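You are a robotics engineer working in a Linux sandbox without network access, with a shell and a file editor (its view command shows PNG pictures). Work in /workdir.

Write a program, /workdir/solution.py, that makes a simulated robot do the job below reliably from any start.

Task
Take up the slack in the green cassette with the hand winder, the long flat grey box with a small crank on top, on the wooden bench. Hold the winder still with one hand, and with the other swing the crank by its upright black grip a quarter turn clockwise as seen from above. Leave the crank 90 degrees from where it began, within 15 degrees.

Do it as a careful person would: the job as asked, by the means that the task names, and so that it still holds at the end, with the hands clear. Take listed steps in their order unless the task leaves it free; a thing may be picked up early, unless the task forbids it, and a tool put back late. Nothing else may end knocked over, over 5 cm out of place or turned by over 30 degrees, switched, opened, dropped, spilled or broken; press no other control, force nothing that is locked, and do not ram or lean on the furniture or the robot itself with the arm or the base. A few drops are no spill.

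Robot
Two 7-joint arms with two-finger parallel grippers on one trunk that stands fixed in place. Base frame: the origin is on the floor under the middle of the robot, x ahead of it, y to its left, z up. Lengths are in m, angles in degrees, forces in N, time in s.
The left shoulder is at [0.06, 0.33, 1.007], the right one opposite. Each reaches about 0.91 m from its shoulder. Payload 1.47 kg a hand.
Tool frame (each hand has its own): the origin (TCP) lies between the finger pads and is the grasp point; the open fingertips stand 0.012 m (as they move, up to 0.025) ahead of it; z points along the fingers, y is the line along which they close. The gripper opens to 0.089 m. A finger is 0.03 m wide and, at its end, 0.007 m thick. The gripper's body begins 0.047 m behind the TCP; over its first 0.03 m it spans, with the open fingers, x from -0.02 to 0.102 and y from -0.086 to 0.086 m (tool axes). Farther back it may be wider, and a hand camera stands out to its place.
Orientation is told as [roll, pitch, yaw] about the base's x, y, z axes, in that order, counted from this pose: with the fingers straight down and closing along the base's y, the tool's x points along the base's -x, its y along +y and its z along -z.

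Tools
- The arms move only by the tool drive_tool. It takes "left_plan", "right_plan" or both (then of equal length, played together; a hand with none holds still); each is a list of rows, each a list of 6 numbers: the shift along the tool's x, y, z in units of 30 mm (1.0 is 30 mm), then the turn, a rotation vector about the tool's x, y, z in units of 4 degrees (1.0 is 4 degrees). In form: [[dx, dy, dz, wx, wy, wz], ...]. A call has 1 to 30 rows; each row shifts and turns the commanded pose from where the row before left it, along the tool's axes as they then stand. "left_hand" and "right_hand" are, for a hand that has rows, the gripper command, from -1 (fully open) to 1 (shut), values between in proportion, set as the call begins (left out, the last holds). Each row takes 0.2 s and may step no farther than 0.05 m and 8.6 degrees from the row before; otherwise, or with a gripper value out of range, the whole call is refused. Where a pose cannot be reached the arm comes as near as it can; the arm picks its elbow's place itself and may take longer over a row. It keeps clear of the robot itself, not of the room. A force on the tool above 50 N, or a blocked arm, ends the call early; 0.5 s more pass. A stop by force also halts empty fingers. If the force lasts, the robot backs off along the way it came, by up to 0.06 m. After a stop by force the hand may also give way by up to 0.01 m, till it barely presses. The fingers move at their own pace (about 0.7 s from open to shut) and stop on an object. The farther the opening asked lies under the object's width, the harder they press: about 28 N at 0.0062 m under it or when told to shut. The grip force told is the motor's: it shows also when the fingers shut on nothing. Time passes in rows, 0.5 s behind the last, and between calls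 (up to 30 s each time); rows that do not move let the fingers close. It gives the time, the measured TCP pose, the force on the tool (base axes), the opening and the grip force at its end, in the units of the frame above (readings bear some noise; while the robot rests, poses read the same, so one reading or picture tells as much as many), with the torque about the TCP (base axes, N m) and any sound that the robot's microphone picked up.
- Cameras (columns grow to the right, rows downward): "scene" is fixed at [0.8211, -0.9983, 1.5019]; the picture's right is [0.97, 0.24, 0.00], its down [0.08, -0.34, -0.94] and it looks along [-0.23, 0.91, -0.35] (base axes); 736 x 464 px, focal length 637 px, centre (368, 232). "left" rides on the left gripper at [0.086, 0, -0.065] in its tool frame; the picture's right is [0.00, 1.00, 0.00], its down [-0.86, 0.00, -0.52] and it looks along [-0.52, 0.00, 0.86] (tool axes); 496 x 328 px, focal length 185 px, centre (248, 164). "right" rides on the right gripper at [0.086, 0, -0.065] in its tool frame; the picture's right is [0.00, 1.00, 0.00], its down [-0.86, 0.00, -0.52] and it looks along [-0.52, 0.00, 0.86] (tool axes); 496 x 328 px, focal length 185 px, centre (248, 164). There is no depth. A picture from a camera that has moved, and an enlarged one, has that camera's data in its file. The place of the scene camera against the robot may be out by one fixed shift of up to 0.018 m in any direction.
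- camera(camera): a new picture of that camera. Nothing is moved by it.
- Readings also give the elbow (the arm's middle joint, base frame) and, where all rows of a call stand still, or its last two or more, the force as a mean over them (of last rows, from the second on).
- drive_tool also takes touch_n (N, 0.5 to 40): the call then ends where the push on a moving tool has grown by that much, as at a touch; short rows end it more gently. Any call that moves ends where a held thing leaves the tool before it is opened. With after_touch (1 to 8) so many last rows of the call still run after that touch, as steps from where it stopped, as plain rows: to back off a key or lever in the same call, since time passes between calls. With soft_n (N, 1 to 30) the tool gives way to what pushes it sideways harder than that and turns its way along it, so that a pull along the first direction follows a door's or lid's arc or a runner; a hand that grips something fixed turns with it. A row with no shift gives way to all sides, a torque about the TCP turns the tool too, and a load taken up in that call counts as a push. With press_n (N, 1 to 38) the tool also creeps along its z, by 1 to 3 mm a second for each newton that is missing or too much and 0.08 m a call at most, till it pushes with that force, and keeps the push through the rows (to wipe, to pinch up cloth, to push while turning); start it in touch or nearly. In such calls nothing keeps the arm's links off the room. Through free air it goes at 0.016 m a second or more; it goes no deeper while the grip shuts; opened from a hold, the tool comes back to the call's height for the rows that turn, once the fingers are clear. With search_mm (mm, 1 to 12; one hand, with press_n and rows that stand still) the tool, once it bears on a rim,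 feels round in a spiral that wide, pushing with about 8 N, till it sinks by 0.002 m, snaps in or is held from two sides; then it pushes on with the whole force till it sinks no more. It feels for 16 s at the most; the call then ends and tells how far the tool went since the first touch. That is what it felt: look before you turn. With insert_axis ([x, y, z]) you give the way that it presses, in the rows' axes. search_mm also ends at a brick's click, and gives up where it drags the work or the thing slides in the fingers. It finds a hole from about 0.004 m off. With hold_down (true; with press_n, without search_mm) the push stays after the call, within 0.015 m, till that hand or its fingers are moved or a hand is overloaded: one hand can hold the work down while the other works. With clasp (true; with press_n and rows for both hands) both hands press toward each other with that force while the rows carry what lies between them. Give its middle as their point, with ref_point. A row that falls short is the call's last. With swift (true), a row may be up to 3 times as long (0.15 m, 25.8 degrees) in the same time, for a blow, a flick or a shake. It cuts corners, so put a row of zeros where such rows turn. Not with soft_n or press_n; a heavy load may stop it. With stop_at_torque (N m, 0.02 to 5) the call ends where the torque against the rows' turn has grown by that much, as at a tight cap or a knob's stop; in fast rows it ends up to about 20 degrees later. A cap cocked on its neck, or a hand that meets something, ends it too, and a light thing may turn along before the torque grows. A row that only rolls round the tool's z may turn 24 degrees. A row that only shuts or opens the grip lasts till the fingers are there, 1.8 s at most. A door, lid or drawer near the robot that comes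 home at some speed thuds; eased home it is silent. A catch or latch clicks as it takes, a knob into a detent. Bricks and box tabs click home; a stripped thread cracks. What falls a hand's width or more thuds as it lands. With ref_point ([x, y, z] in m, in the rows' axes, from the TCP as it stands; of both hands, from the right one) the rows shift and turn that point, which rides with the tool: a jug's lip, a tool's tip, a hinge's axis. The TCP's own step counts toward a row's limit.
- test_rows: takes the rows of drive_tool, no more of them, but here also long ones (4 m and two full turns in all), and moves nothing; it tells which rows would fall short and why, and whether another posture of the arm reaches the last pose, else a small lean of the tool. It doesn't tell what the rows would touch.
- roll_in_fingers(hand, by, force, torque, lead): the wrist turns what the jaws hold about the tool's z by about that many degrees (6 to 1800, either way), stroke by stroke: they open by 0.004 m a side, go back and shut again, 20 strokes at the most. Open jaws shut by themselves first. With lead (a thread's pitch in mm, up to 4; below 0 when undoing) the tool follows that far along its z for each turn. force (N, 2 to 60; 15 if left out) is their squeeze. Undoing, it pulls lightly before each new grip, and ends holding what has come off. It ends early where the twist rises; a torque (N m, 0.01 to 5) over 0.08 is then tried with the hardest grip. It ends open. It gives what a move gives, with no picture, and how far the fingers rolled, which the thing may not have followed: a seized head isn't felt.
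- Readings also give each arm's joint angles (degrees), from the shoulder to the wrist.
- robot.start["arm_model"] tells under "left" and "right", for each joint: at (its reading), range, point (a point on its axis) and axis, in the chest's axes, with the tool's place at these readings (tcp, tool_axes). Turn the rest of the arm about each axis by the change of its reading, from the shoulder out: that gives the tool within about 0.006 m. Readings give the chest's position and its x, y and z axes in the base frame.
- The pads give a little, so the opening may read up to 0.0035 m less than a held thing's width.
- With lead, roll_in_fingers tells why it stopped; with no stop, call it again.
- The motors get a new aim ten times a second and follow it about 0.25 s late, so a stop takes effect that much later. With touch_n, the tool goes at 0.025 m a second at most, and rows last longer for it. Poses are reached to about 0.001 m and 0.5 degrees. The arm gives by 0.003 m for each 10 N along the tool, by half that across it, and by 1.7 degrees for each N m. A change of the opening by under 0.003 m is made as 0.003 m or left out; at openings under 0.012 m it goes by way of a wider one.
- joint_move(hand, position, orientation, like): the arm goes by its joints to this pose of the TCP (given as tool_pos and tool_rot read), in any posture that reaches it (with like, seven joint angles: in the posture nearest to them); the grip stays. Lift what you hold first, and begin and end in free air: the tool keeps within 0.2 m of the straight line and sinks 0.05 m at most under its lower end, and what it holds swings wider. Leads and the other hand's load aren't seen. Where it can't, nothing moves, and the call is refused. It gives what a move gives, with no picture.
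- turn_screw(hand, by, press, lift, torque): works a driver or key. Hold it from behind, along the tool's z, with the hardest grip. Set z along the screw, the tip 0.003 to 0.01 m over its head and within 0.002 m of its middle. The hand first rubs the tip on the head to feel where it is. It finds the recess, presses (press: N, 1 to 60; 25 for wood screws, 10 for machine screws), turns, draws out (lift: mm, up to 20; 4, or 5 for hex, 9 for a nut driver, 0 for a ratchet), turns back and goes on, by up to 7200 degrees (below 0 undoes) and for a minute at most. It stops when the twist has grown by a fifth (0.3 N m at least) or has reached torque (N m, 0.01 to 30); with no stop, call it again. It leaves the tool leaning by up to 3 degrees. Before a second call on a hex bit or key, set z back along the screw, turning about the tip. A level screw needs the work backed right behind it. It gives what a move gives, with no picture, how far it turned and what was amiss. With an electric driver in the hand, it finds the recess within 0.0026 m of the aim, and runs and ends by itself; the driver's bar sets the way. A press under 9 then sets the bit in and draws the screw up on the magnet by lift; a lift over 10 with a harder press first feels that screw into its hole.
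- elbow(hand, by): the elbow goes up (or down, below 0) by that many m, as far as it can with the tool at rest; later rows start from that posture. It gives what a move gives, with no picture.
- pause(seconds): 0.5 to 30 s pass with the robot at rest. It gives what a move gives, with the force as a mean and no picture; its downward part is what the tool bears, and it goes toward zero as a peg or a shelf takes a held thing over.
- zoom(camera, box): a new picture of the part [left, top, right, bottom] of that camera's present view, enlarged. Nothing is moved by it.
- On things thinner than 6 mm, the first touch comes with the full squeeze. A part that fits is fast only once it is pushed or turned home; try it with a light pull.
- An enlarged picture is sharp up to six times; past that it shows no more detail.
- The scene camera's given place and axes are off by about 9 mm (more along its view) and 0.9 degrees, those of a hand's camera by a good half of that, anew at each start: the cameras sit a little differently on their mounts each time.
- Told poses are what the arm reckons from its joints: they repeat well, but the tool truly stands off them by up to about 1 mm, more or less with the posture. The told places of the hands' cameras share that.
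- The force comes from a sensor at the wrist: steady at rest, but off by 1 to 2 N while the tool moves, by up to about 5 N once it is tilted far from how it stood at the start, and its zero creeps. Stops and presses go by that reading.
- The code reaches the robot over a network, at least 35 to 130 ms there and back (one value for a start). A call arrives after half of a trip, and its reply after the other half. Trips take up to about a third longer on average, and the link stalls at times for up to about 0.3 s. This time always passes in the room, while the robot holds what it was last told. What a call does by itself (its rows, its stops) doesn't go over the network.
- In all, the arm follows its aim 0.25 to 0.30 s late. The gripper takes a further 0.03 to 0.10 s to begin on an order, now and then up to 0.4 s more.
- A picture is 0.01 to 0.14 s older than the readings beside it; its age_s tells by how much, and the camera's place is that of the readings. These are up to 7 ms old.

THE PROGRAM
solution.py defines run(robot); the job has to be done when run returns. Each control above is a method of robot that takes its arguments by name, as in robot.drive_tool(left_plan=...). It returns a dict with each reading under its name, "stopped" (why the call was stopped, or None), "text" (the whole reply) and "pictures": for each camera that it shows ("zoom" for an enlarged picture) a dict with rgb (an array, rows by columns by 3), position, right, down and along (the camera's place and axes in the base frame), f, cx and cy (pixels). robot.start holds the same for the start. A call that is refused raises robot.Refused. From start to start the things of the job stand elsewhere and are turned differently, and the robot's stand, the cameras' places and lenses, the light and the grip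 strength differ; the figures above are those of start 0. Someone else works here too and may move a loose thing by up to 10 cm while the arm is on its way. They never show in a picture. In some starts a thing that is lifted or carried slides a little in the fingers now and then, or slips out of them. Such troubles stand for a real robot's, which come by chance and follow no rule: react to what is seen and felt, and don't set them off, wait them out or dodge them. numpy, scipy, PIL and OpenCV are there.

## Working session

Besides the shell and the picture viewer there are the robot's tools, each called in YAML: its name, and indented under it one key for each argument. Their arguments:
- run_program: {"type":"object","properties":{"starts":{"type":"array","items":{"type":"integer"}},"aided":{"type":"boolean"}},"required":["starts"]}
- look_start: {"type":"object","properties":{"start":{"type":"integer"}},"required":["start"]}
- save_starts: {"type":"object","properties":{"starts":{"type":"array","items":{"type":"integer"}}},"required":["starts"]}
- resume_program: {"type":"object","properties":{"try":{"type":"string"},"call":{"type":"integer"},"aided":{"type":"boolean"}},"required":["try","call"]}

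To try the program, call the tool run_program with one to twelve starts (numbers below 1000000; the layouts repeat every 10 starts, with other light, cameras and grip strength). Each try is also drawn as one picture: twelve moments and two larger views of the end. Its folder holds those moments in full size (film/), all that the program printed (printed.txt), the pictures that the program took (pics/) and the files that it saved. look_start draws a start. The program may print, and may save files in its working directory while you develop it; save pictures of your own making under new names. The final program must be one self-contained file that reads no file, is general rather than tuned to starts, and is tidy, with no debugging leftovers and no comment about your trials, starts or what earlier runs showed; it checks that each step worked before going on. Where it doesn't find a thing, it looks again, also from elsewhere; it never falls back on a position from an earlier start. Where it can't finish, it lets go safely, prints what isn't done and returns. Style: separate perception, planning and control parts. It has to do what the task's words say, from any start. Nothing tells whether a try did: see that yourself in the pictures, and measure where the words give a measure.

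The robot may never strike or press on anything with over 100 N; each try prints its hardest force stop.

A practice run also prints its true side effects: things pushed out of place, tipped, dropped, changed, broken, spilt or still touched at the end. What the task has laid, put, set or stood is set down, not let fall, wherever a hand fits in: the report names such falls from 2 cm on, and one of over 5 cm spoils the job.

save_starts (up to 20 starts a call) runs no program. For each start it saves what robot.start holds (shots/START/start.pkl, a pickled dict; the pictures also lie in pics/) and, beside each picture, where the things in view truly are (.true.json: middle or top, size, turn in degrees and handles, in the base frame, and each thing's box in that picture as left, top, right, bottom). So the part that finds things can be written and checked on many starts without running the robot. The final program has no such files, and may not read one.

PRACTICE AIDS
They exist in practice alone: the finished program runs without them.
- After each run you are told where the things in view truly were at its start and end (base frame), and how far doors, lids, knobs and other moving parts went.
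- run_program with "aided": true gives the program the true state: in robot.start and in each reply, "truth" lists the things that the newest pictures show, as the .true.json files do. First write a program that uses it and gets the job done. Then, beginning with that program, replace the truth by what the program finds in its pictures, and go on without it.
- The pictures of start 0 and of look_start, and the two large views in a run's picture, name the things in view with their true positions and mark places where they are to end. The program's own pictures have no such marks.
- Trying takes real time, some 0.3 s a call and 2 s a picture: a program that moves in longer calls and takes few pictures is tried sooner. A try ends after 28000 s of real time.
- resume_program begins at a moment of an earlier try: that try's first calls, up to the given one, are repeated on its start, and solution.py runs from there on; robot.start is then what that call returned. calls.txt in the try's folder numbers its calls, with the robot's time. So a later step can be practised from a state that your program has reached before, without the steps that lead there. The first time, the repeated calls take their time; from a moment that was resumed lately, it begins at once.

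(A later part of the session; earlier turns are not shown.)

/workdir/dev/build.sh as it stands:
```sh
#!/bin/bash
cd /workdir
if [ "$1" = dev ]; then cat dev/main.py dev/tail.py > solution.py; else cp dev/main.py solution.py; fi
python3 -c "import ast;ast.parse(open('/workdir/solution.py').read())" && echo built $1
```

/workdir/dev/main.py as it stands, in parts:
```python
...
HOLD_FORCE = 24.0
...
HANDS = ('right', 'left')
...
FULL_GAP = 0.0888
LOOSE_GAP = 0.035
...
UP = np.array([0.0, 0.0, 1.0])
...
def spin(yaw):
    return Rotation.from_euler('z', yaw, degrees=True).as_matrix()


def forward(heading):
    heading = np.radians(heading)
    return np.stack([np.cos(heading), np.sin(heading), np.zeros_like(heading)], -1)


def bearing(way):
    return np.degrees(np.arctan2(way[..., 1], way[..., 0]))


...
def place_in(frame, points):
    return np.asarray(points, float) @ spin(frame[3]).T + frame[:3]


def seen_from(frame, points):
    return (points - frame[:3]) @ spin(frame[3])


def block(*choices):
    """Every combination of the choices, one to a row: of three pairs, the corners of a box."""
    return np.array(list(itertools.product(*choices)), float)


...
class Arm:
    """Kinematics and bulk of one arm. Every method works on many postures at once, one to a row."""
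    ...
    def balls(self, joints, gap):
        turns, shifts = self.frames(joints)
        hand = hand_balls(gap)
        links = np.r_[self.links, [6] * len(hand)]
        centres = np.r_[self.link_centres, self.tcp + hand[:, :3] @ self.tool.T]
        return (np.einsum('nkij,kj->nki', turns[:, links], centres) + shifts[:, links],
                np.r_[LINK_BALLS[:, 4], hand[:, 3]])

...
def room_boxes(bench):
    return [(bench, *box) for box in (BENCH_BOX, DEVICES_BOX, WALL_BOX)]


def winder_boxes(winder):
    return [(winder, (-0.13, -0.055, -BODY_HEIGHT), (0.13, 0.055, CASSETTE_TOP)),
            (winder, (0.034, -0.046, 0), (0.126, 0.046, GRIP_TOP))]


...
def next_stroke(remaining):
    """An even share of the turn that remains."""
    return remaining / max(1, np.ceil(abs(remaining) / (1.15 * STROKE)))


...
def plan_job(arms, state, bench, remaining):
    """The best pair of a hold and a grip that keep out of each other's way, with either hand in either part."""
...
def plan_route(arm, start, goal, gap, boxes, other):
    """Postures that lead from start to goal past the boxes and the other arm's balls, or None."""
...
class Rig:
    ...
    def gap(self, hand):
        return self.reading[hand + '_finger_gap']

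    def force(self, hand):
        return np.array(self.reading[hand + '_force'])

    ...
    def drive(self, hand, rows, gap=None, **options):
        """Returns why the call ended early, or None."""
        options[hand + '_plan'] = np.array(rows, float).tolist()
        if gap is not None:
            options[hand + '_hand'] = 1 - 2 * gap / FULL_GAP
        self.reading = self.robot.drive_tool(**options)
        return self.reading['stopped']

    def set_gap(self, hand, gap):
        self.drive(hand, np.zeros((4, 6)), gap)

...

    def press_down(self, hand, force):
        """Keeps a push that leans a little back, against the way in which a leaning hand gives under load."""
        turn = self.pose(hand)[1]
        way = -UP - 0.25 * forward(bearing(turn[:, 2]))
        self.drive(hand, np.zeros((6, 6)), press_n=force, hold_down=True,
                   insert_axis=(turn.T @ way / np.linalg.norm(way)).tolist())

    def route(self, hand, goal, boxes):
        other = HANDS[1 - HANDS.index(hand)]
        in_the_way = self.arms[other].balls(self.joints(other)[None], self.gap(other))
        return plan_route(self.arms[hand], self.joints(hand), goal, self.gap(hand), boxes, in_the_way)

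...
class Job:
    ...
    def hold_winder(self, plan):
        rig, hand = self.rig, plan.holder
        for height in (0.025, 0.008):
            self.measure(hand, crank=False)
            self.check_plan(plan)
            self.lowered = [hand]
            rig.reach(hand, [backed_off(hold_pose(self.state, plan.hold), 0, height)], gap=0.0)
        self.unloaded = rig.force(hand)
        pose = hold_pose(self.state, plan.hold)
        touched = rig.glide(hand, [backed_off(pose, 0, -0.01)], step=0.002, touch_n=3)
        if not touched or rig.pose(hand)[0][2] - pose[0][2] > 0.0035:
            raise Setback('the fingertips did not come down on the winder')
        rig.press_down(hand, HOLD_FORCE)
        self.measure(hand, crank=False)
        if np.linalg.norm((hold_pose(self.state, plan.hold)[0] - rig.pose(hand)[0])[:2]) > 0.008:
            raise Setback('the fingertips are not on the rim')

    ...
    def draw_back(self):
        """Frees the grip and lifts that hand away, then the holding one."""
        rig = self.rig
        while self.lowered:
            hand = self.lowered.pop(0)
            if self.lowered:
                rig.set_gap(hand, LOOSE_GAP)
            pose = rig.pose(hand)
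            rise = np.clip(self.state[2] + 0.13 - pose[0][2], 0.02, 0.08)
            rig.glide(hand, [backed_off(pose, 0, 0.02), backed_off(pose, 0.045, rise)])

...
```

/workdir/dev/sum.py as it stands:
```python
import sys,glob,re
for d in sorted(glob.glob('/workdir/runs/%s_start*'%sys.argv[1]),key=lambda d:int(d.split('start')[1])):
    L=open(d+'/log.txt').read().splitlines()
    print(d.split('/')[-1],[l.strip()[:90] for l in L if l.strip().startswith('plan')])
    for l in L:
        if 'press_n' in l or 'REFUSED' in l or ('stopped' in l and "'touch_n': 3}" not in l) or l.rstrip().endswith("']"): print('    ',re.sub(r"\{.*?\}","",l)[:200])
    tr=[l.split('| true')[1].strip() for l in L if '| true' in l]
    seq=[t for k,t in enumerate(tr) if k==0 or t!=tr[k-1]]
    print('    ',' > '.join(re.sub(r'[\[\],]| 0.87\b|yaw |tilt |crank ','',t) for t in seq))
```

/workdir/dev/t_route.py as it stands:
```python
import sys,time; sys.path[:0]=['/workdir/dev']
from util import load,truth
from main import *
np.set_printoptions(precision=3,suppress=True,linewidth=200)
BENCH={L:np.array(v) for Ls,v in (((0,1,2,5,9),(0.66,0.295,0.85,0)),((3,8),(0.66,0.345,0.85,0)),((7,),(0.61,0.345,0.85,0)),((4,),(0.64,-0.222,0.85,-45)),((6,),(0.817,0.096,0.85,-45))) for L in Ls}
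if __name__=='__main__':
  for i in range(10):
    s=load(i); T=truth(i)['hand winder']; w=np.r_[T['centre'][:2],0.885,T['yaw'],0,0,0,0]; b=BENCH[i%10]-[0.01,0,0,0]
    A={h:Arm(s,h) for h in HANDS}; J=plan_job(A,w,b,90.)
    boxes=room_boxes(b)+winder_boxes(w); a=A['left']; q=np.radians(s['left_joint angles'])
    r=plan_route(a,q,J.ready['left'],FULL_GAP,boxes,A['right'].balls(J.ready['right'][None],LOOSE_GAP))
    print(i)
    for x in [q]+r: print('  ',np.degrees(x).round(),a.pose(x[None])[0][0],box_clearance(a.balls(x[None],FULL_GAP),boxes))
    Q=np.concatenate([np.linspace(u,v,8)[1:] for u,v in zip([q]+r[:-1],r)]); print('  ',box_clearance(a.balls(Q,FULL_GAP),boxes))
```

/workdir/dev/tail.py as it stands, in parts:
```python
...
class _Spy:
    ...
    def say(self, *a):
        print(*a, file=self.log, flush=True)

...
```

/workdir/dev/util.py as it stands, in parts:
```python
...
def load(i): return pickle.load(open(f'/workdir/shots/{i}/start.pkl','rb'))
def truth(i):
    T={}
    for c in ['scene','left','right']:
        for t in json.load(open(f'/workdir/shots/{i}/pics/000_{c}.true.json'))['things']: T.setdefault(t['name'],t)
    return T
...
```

```bash
cd /workdir && python3 dev/sum.py 017
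```

```text
017_start10 ['plan 3.67 left [-0.05, -0.042, -231.849, 50.0] [-142.2   48. ] bench [ 0.653  0.299  0.851']
     20 t42.1 drive_tool left 6  pos [0.7858, 0.1795, 0.9177] gap 0.0 FL [0.3, -2.1, 22.2] FR [-0.4, 0.3, 0.4]  
     0.753 0.121 -170.0 0 0.0 > 0.753 0.121 -170.0 0 -0.0 > 0.753 0.121 -170.0 0 -0.1 > 0.753 0.121 -170.0 0 29.3 > 0.753 0.121 -170.0 0 29.2 > 0.753 0.121 -170.0 0 57.7 > 0.753 0.121 -170.0 0 89.1 > 0.751 0.125 -168.0 0 89.1
017_start11 ['plan 3.28 left [-0.05, -0.042, -315.457, 58.0] [-274.1   55. ] bench [0.649 0.3   0.85  0.']
     18 t37.0 drive_tool left 6  pos [0.7739, 0.1657, 0.9163] gap 0.0 FL [-1.1, -1.1, 22.8] FR [-0.7, -0.3, -1.6]  
     0.843 0.122 -73.0 0 -0.0 > 0.843 0.122 -73.0 0 0.0 > 0.843 0.122 -73.0 0 0.1 > 0.843 0.122 -73.0 0 29.8 > 0.843 0.122 -73.0 0 58.8 > 0.843 0.122 -73.0 0 89.7 > 0.839 0.126 -73.0 0 89.7
017_start12 ['plan 1.15 left [-0.05, 0.042, -278.676, 25.0] [-211.3   40. ] bench [0.649 0.296 0.852 0.0']
     18 t40.4 drive_tool left 6  pos [0.7656, 0.1323, 0.9203] gap 0.0 FL [2.1, -0.6, 22.2] FR [-0.3, -0.3, 0.5]  
     0.717 0.089 -97.0 0 0.0 > 0.717 0.089 -97.0 0 29.7 > 0.717 0.089 -97.0 0 58.6 > 0.717 0.089 -97.0 0 88.5 > 0.713 0.089 -95.0 0 88.5
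017_start13 ['plan 0.98 left [-0.05, 0.042, -266.783, 25.0] [-216.8   48. ] bench [0.65  0.345 0.851 0.4']
     18 t37.0 drive_tool left 6  pos [0.8309, 0.2803, 0.9194] gap 0.0 FL [2.0, -0.3, 21.5] FR [1.5, -1.1, 1.2]  
     0.782 0.237 -97.0 0 0.0 > 0.782 0.237 -97.0 0 -0.0 > 0.782 0.237 -97.0 0 -0.1 > 0.782 0.237 -97.0 0 30.0 > 0.782 0.237 -97.0 0 29.9 > 0.782 0.237 -97.0 0 57.4 > 0.782 0.237 -97.0 0 57.3 > 0.782 0.237 -97.0 0 89.5 > 0.776 0.237 -96.0 0 89.5
017_start14 ['plan 1.75 left [-0.05, -0.042, -274.145, 50.0] [-196.4   40. ] bench [  0.634  -0.216   0.']
     14 t31.6 drive_tool left 6  pos [0.627, -0.2947, 0.918] gap 0.0 FL [0.9, -4.5, 19.4] FR [0.1, 0.0, 0.0]  
     0.612 -0.368 -148.0 0 -0.0 > 0.612 -0.368 -148.0 0 0.0 > 0.612 -0.368 -148.0 0 26.7 > 0.612 -0.368 -148.0 0 57.5 > 0.612 -0.368 -149.0 0 87.9 > 0.611 -0.363 -147.0 0 87.9
017_start15 ['plan 1.74 left [-0.03, -0.042, -302.887, 58.0] [-236.9   40. ] bench [ 0.653  0.299  0.85 ']
     18 t38.6 drive_tool left 6  pos [0.8028, 0.0265, 0.9162] gap 0.0 FL [0.8, -0.7, 21.4] FR [-0.1, 0.6, -0.5]  
     0.855 -0.016 -94.0 0 0.0 > 0.855 -0.016 -94.0 0 -0.0 > 0.855 -0.016 -94.0 0 -0.1 > 0.855 -0.016 -94.0 0 28.9 > 0.855 -0.016 -94.0 0 57.8 > 0.855 -0.016 -94.0 0 87.3 > 0.848 -0.011 -93.0 0 87.3
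017_start16 ['plan 1.93 left [-0.05, -0.042, -254.618, 50.0] [-158.   40.] bench [  0.811   0.107   0.85']
     18 t40.2 drive_tool left 6  pos [0.8335, 0.0094, 0.9176] gap 0.0 FL [2.5, -3.6, 19.8] FR [-1.3, 0.8, 1.8]  
     0.811 -0.058 -158.0 0 -0.0 > 0.811 -0.058 -158.0 0 29.5 > 0.811 -0.058 -158.0 0 58.1 > 0.81 -0.058 -159.0 0 86.7 > 0.808 -0.052 -157.0 0 86.7
017_start17 ['plan 0.99 left [-0.05, 0.042, -270.491, 25.0] [-243.   40.] bench [0.601 0.343 0.849 0.115']
     18 t37.6 drive_tool left 6  pos [0.735, 0.2096, 0.9194] gap 0.0 FL [-2.8, 2.7, 23.7] FR [-0.1, 0.3, 0.0]  
     0.697 0.157 -85.0 0 -0.0 > 0.697 0.157 -85.0 0 0.0 > 0.697 0.157 -85.0 0 29.6 > 0.698 0.157 -85.0 0 60.9 > 0.698 0.157 -84.0 0 89.0
017_start18 ['plan 1.09 left [-0.05, 0.042, -264.865, 25.0] [-215.1   48. ] bench [0.649 0.347 0.849 0.5']
     16 t35.8 drive_tool left 6  pos [0.84, 0.2825, 0.9191] gap 0.0 FL [4.5, -0.3, 20.9] FR [-0.2, 0.0, -0.4]  
     0.79 0.241 -99.0 0 0.0 > 0.79 0.241 -99.0 0 -0.0 > 0.79 0.241 -99.0 0 29.1 > 0.79 0.241 -99.0 0 59.3 > 0.79 0.241 -99.0 0 90.7 > 0.784 0.241 -98.0 0 90.7
```

View /workdir/runs/017_start15/film.png

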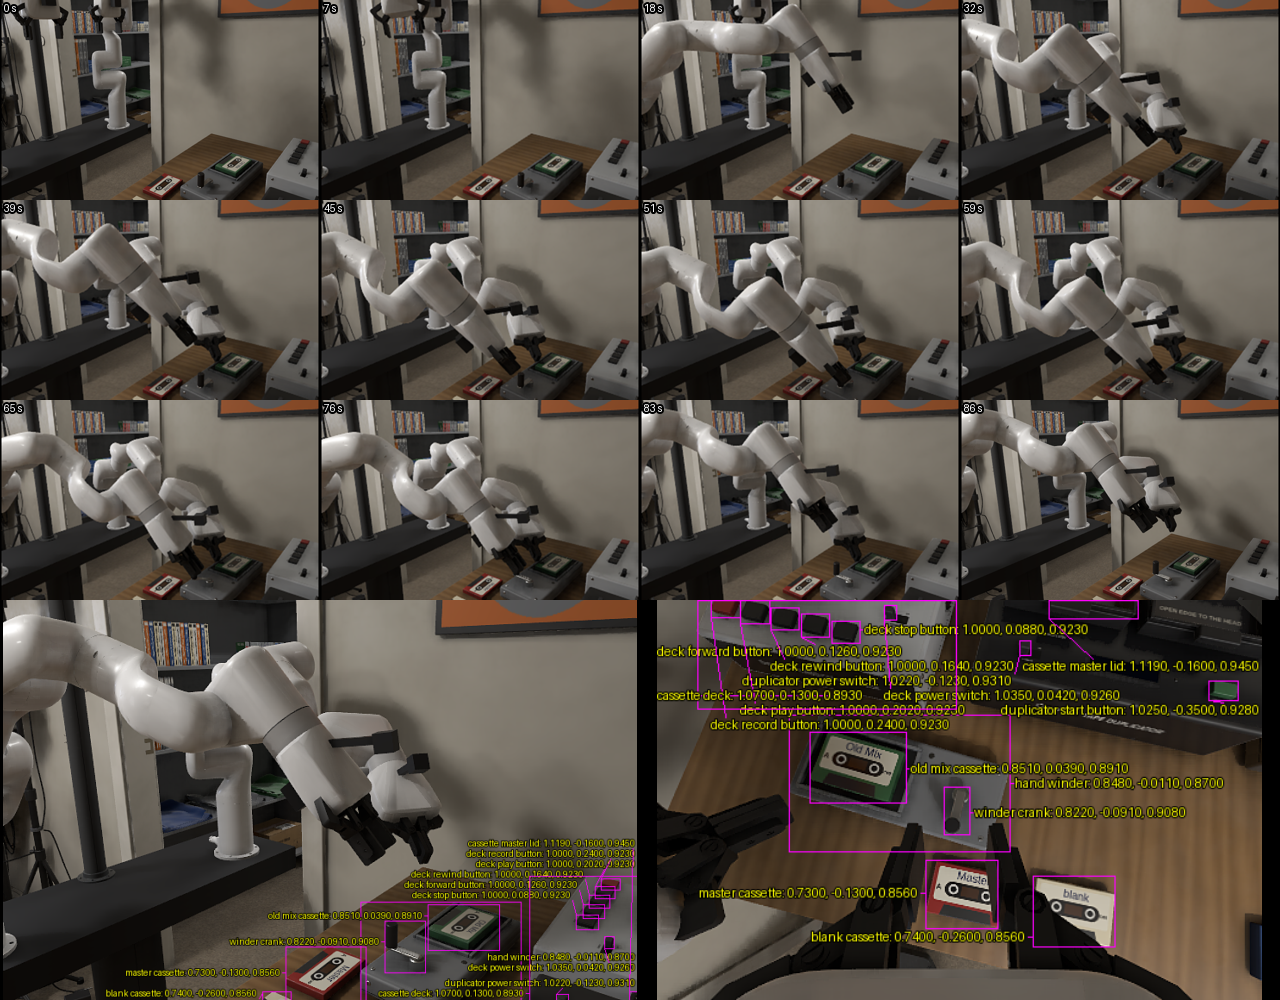

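```bash
cd /workdir && python3 - <<'EOF'
s=open('dev/main.py').read()
a=s.index("    def press_down("); b=s.index("    def route(",a)
s=s[:a]+'''    def press_down(self, hand, force, **options):
        """Sets a push that leans a little back, against the way in which a leaning hand gives under load."""
        turn = self.pose(hand)[1]
        way = -UP - 0.25 * forward(bearing(turn[:, 2]))
        self.drive(hand, np.zeros((6, 6)), press_n=force, insert_axis=(turn.T @ way / np.linalg.norm(way)).tolist(),
                   **options)

'''+s[b:]
s=s.replace("rig.press_down(hand, HOLD_FORCE)\n","rig.press_down(hand, HOLD_FORCE, hold_down=True)\n")
s=s.replace('''            if self.lowered:
                rig.set_gap(hand, LOOSE_GAP)
            pose = rig.pose(hand)''','''            if self.lowered:
                rig.set_gap(hand, LOOSE_GAP)
            elif self.unloaded is not None and (rig.force(hand) - self.unloaded)[2] > HOLD_FORCE / 2:
                rig.press_down(hand, 3.0)
            pose = rig.pose(hand)''')
open('dev/main.py','w').write(s)
t=open('dev/tail.py').read()
t=t.replace("            return r\n        return call","            if 'press_n' in kw:\n                self.say('        TEXT', r['text'][:300].replace('\\n', ' / '))\n            return r\n        return call")
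open('dev/tail.py','w').write(t)
EOF
dev/build.sh dev; tail -8 runs/017_start15/log.txt | cut -c1-200
```

```text
built dev
39 t78.0 drive_tool right 4 {'right_hand': 0.21} pos [0.8075, -0.0948, 0.938] gap 0.0353 FL [3.1, -1.1, 22.5] FR [-0.4, 0.4, -0.4]  
40 camera right
    state [0.8553, -0.0166, 0.8855, 265.679, 88.4699] turned 88.8 | true [0.855, -0.016, 0.87] yaw -94.0 tilt 0 crank 87.3
41 t80.4 drive_tool right 4 {'right_hand': 0.21} pos [0.8075, -0.0948, 0.9379] gap 0.0353 FL [3.1, -1.1, 22.5] FR [-0.7, 0.4, -0.5]  
42 t82.9 drive_tool right 9 {} pos [0.7791, -0.1021, 1.0501] gap 0.0353 FL [3.1, -0.9, 22.4] FR [-0.6, 0.5, -0.3]  
43 t85.4 drive_tool left 9 {} pos [0.7711, 0.051, 0.993] gap 0.0 FL [0.6, 0.8, 0.0] FR [-0.6, 0.4, -0.3]  
44 camera right
    state [0.8492, -0.0116, 0.8872, 267.2116, 89.4172] turned 89.8 | true [0.848, -0.011, 0.87] yaw -93.0 tilt 0 crank 87.3
```

run_program:
  starts: [15,18]
  aided: true

```text
start 15: the program ran to its end; ended at 86 s after 45 calls; force stops 0; side effects: none; picture: runs/018_start15/film.png
truly, at the start (base frame, m): hand winder middle [0.855, -0.016, 0.87], turned -94.0 degrees; winder crank middle [0.847, -0.118, 0.908], turned to 0.0 degrees (shut 0.0, open 360.0)
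truly, at the end (base frame, m): hand winder middle [0.855, -0.016, 0.87], turned -94.0 degrees; winder crank middle [0.827, -0.095, 0.908], turned to 87.4 degrees (shut 0.0, open 360.0); old mix cassette middle [0.859, 0.034, 0.891], turned -94.0 degrees; master cassette middle [0.73, -0.13, 0.856], turned -88.0 degrees; deck stop button middle [1.0, 0.088, 0.923], slid to -0.0 (shut 0.0, open 0.003); blank cassette middle [0.74, -0.26, 0.856], turned -88.0 degrees; deck forward button middle [1.0, 0.126, 0.923], slid to -0.0 (shut 0.0, open 0.003); deck rewind button middle [1.0, 0.164, 0.923], slid to -0.0 (shut 0.0, open 0.003); duplicator power switch middle [1.022, -0.123, 0.931], slid to 0.0 (shut 0.0, open 0.014); deck power switch middle [1.035, 0.042, 0.926], slid to 0.0 (shut 0.0, open 0.014); deck play button middle [1.0, 0.202, 0.923], slid to -0.0 (shut 0.0, open 0.003); deck record button middle [1.0, 0.24, 0.923], slid to -0.0 (shut 0.0, open 0.003); deck level knob middle [1.078, 0.035, 0.929], turned to 135.0 degrees (shut 0.0, open 270.0); cassette deck middle [1.07, 0.13, 0.893], turned -90.0 degrees; cassette master lid middle [1.119, -0.16, 0.945], turned to -0.0 degrees (shut 0.0, open 100.0); duplicator start button middle [1.025, -0.35, 0.928], slid to -0.0 (shut 0.0, open 0.003)
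truly, parts that move: winder crank turns from 0 (shut) to 360 (open) degrees: 0 at the start, -0.9 to 87.5 on the way, 87.4 at the end; deck stop button slides from 0 (shut) to 3 (open) mm: -0 at the start, -0 to -0 on the way, -0 at the end; deck forward button slides from 0 (shut) to 3 (open) mm: -0 at the start, -0 to -0 on the way, -0 at the end; duplicator power switch slides from 0 (shut) to 14 (open) mm: 0 at the start, 0 to 0 on the way, 0 at the end; deck power switch slides from 0 (shut) to 14 (open) mm: 0 at the start, 0 to 0 on the way, 0 at the end; deck rewind button slides from 0 (shut) to 3 (open) mm: -0 at the start, -0 to -0 on the way, -0 at the end; deck play button slides from 0 (shut) to 3 (open) mm: -0 at the start, -0 to -0 on the way, -0 at the end; tape bench first drawer slides from 0 (shut) to 360 (open) mm: 0 at the start, 0 to 0 on the way, 0 at the end
Done: the crank stands 89 degrees clockwise of where it began.

start 18: the program ran to its end; ended at 88 s after 43 calls; force stops 0; side effects: none; picture: runs/018_start18/film.png
truly, at the start (base frame, m): hand winder middle [0.79, 0.241, 0.87], turned -99.0 degrees; winder crank middle [0.774, 0.14, 0.908], turned to 0.0 degrees (shut 0.0, open 360.0)
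truly, at the end (base frame, m): hand winder middle [0.79, 0.241, 0.87], turned -99.0 degrees; winder crank middle [0.756, 0.165, 0.908], turned to 89.1 degrees (shut 0.0, open 360.0); old mix cassette middle [0.798, 0.29, 0.891], turned -99.0 degrees; deck record button middle [1.0, 0.29, 0.923], slid to -0.0 (shut 0.0, open 0.003); deck play button middle [1.0, 0.252, 0.923], slid to -0.0 (shut 0.0, open 0.003); deck rewind button middle [1.0, 0.214, 0.923], slid to -0.0 (shut 0.0, open 0.003); deck forward button middle [1.0, 0.176, 0.923], slid to -0.0 (shut 0.0, open 0.003); deck stop button middle [1.0, 0.138, 0.923], slid to -0.0 (shut 0.0, open 0.003); master cassette middle [0.73, -0.08, 0.856], turned -88.0 degrees; deck lid middle [1.105, 0.225, 0.94], turned to -0.0 degrees (shut 0.0, open 100.0); deck power switch middle [1.035, 0.092, 0.926], slid to 0.0 (shut 0.0, open 0.014); cassette deck middle [1.07, 0.18, 0.893], turned -90.0 degrees; deck level knob middle [1.078, 0.085, 0.929], turned to 135.0 degrees (shut 0.0, open 270.0); tape bench first drawer middle [0.826, 0.025, 0.728], slid to 0.0 (shut 0.0, open 0.36); blank cassette middle [0.74, -0.21, 0.856], turned -88.0 degrees
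truly, parts that move: winder crank turns from 0 (shut) to 360 (open) degrees: 0 at the start, -0.3 to 89.1 on the way, 89.1 at the end; deck forward button slides from 0 (shut) to 3 (open) mm: -0 at the start, -0 to -0 on the way, -0 at the end; deck rewind button slides from 0 (shut) to 3 (open) mm: -0 at the start, -0 to -0 on the way, -0 at the end; deck stop button slides from 0 (shut) to 3 (open) mm: -0 at the start, -0 to -0 on the way, -0 at the end; deck play button slides from 0 (shut) to 3 (open) mm: -0 at the start, -0 to -0 on the way, -0 at the end; deck record button slides from 0 (shut) to 3 (open) mm: -0 at the start, -0 to -0 on the way, -0 at the end; tape bench first drawer slides from 0 (shut) to 360 (open) mm: 0 at the start, 0 to 0 on the way, 0 at the end; deck level knob turns from 0 (shut) to 270 (open) degrees: 135 at the start, 135 to 135 on the way, 135 at the end
Done: the crank stands 89 degrees clockwise of where it began.
```

```bash
cd /workdir && python3 dev/sum.py 018; grep -h TEXT runs/018*/log.txt; tail -7 runs/018_start15/log.txt | cut -c1-200
```

```text
018_start15 ['plan 1.75 left [-0.03, -0.042, -302.881, 58.0] [-236.9   40. ] bench [ 0.653  0.299  0.85 ']
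     18 t37.4 drive_tool left 6  pos [0.8019, 0.0265, 0.916] gap 0.0 FL [0.5, -1.0, 21.4] FR [0.1, 0.6, -0.4]  
     43 t83.2 drive_tool left 6  pos [0.8026, 0.0264, 0.9166] gap 0.0 FL [-1.9, 1.6, 6.2] FR [-0.5, 0.6, -0.6]  
     0.855 -0.016 -94.0 0 0.0 > 0.855 -0.016 -94.0 0 -0.0 > 0.855 -0.016 -94.0 0 27.9 > 0.855 -0.016 -94.0 0 27.8 > 0.855 -0.016 -94.0 0 57.2 > 0.855 -0.016 -94.0 0 87.5 > 0.855 -0.016 -94.0 0 87.4
018_start18 ['plan 1.11 left [-0.05, 0.042, -264.829, 25.0] [-215.   48.] bench [0.649 0.347 0.849 0.534']
     16 t33.1 drive_tool left 6  pos [0.8394, 0.2825, 0.9189] gap 0.0 FL [4.4, -0.1, 20.0] FR [-0.2, 0.0, -0.8]  
     41 t84.2 drive_tool left 6  pos [0.8402, 0.2823, 0.919] gap 0.0 FL [-1.6, 0.2, 5.9] FR [-0.6, -0.3, -0.7]  
     0.79 0.241 -99.0 0 0.0 > 0.79 0.241 -99.0 0 -0.0 > 0.79 0.241 -99.0 0 29.5 > 0.79 0.241 -99.0 0 61.8 > 0.79 0.241 -99.0 0 89.1
        TEXT time_s: 37.4 / left_tool_pos: [0.8019, 0.0265, 0.916] / left_tool_rot: [-1.0, 60.3, 141.7] / left_force: [0.5, -1.0, 21.4] / left_mean force: [0.62, -0.4, 14.2] / left_still pressing with: 24 / left_moment: [-0.17, -0.23, -0.09] / left_finger_gap: 0.0 / left_grasp_force: 17.8 / left_joint angles: [31.5, 48.0, -12.1, 
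        TEXT time_s: 83.2 / left_tool_pos: [0.8026, 0.0264, 0.9166] / left_tool_rot: [-0.3, 58.5, 142.4] / left_force: [-1.9, 1.6, 6.2] / left_mean force: [-0.92, 0.51, 11.12] / left_moment: [-0.06, 0.02, -0.16] / left_finger_gap: 0.0 / left_grasp_force: 17.1 / left_joint angles: [32.2, 48.2, -13.1, 74.5, 95.6, 16.9, -94.8] / lef
        TEXT time_s: 33.1 / left_tool_pos: [0.8394, 0.2825, 0.9189] / left_tool_rot: [0.1, 27.2, 175.7] / left_force: [4.4, -0.1, 20.0] / left_mean force: [2.97, -0.2, 13.62] / left_still pressing with: 24 / left_moment: [-0.05, -0.09, 0.03] / left_finger_gap: 0.0 / left_grasp_force: 15.8 / left_joint angles: [12.2, 49.6, -14.9, 
        TEXT time_s: 84.2 / left_tool_pos: [0.8402, 0.2823, 0.919] / left_tool_rot: [0.1, 25.3, 175.8] / left_force: [-1.6, 0.2, 5.9] / left_mean force: [0.82, 0.4, 10.86] / left_moment: [0.01, 0.05, 0.02] / left_finger_gap: 0.0 / left_grasp_force: 12.7 / left_joint angles: [11.6, 51.3, -14.8, 59.1, 16.0, 45.8, -8.1] / left_elbow
41 t78.8 drive_tool right 4 {'right_hand': 0.21} pos [0.8052, -0.0942, 0.9383] gap 0.0353 FL [1.4, -1.6, 22.7] FR [-0.6, 0.5, -0.5]  
42 t81.3 drive_tool right 9 {} pos [0.7776, -0.1013, 1.0501] gap 0.0353 FL [1.8, -1.7, 22.6] FR [-0.6, 0.4, -0.5]  
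43 t83.2 drive_tool left 6 {'press_n': 3.0, 'insert_axis': [-0.96, 0.01, 0.27]} pos [0.8026, 0.0264, 0.9166] gap 0.0 FL [-1.9, 1.6, 6.2] FR [-0.5, 0.6, -0.6]  
        TEXT time_s: 83.2 / left_tool_pos: [0.8026, 0.0264, 0.9166] / left_tool_rot: [-0.3, 58.5, 142.4] / left_force: [-1.9, 1.6, 6.2] / left_mean force: [-0.92, 0.51, 11.12] / left_moment: [-0.06, 0
44 t85.8 drive_tool left 9 {} pos [0.7729, 0.0497, 1.0136] gap 0.0 FL [0.5, 0.7, -0.6] FR [-0.5, 0.6, -0.5]  
45 camera right
    state [0.8557, -0.0167, 0.8865, 265.5868, 88.8109] turned 89.2 | true [0.855, -0.016, 0.87] yaw -94.0 tilt 0 crank 87.4
```

```bash
cd /workdir && cat > dev/t_moved.py <<'EOF'
import os; os.environ['OMP_NUM_THREADS']='1'; os.environ['OPENBLAS_NUM_THREADS']='1'
import sys,time; sys.path[:0]=['/workdir/dev']
from util import load,truth
from main import *
from t_route import BENCH
from multiprocessing import Pool
def job(a):
    i,k=a
    rng=np.random.default_rng(100*i+k)
    s=load(i); T=truth(i)['hand winder']; w0=np.r_[T['centre'][:2],0.885,T['yaw'],0,0,0,0]; b=BENCH[i%10]
    while True:
        d=rng.uniform(0.05,0.1); t=rng.uniform(0,6.283)
        w=w0+np.r_[d*np.cos(t),d*np.sin(t),0,rng.uniform(-20,20),0,0,0,0]
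        c=seen_from(b,place_in(w,block((-0.13,0.13),(-0.055,0.055),[0]))); m=seen_from(b,w[:3])
        if c[:,0].max()<0.305 and m[0]>0.05 and m[1]<-0.05 and c[:,1].max()<0.05 and c[:,0].min()>-0.06: break
    A={h:Arm(s,h) for h in HANDS}; bm=b+np.r_[spin(b[3])@[-0.01,0.003,0],0.4]
    J0=plan_job(A,w0,bm,90.); J=plan_job(A,w,bm,90.)
    if J is None: return '%d NONE %s'%(i,np.round(w[:4],3))
    boxes=room_boxes(bm)+winder_boxes(w); gap={J0.holder:FULL_GAP,J0.cranker:LOOSE_GAP}
    rr=plan_route(A['right'],J0.ready['right'],J.ready['right'],gap['right'],boxes,A['left'].balls(J0.ready['left'][None],gap['left']))
    rl=plan_route(A['left'],J0.ready['left'],J.ready['left'],gap['left'],boxes,A['right'].balls(J.ready['right'][None],gap['right']))
    flag=J.cost>5 or rr is None or rl is None or J.holder!='left'
    return '%d %s %s %.1f hold %.2f %.2f t%.0f grip t%.0f routes %s %s'%(i,np.round(w[:4],2),J.holder,J.cost,J.hold[0],J.hold[1],J.hold[3],J.grip[1],rr and len(rr),rl and len(rl)) if flag else None
if __name__=='__main__':
    with Pool(2) as p: R=p.map(job,[(i,k) for i in range(10) for k in range(12)],chunksize=1)
    for r in R:
        if r: print(r)
    print(sum(r is None for r in R),'fine of',len(R))
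EOF
time python3 dev/t_moved.py
```

```text
0 NONE [   0.743    0.202    0.885 -188.361]
0 [   0.82    0.1     0.88 -184.23] right 5.0 hold -0.03 0.04 t58 grip t30 routes 4 4
0 [   0.81    0.14    0.88 -179.  ] left 5.8 hold -0.05 -0.04 t42 grip t62 routes 4 4
0 [   0.79    0.2     0.88 -155.13] left 5.0 hold -0.05 -0.04 t42 grip t55 routes 4 4
0 [   0.78    0.22    0.88 -156.86] left 6.5 hold -0.05 -0.04 t42 grip t55 routes 4 4
1 [  0.85   0.19   0.88 -85.72] left 5.2 hold -0.07 -0.04 t50 grip t62 routes 1 4
1 NONE [  0.867   0.184   0.885 -80.134]
1 NONE [  0.871   0.172   0.885 -72.761]
3 NONE [  0.873   0.219   0.885 -83.043]
3 NONE [  0.855   0.217   0.885 -90.146]
4 NONE [   0.691   -0.417    0.885 -144.272]
4 NONE [   0.655   -0.414    0.885 -158.333]
4 NONE [   0.666   -0.391    0.885 -156.913]
4 NONE [   0.692   -0.428    0.885 -141.923]
4 NONE [   0.654   -0.439    0.885 -160.346]
4 [   0.58   -0.46    0.88 -149.18] left 6.5 hold -0.03 -0.04 t58 grip t48 routes 1 4
4 NONE [   0.665   -0.418    0.885 -133.819]
5 [  0.87   0.07   0.88 -76.56] left 6.0 hold -0.05 -0.04 t58 grip t55 routes 2 1
6 NONE [   0.876   -0.12     0.885 -153.959]
6 [   0.86   -0.1     0.88 -165.76] right 7.3 hold -0.01 0.04 t50 grip t55 routes 4 4
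6 [   0.8    -0.15    0.88 -176.92] right 5.7 hold -0.01 0.04 t58 grip t48 routes 4 4
6 [   0.83   -0.13    0.88 -168.51] right 7.6 hold -0.01 0.04 t42 grip t55 routes 4 4
6 [   0.84   -0.12    0.88 -177.85] right 5.2 hold -0.01 0.04 t42 grip t55 routes 4 2
6 NONE [   0.841   -0.138    0.885 -165.159]
8 NONE [   0.857    0.246    0.885 -100.178]
8 [  0.86   0.21   0.88 -97.69] left 5.8 hold -0.07 -0.04 t50 grip t67 routes 2 2
8 [  0.84   0.21   0.88 -84.44] left 16.1 hold -0.07 -0.04 t58 grip t62 routes 2 2
9 NONE [  0.835   0.185   0.885 -58.705]
9 [  0.87   0.14   0.88 -80.92] left 5.3 hold -0.05 -0.04 t50 grip t62 routes 4 2
9 NONE [  0.838   0.139   0.885 -63.155]
9 NONE [  0.873   0.183   0.885 -84.675]
9 NONE [  0.867   0.196   0.885 -72.336]
9 NONE [  0.839   0.145   0.885 -59.094]
87 fine of 120
real	5m48.884s
user	10m37.040s
sys	0m39.223s
```

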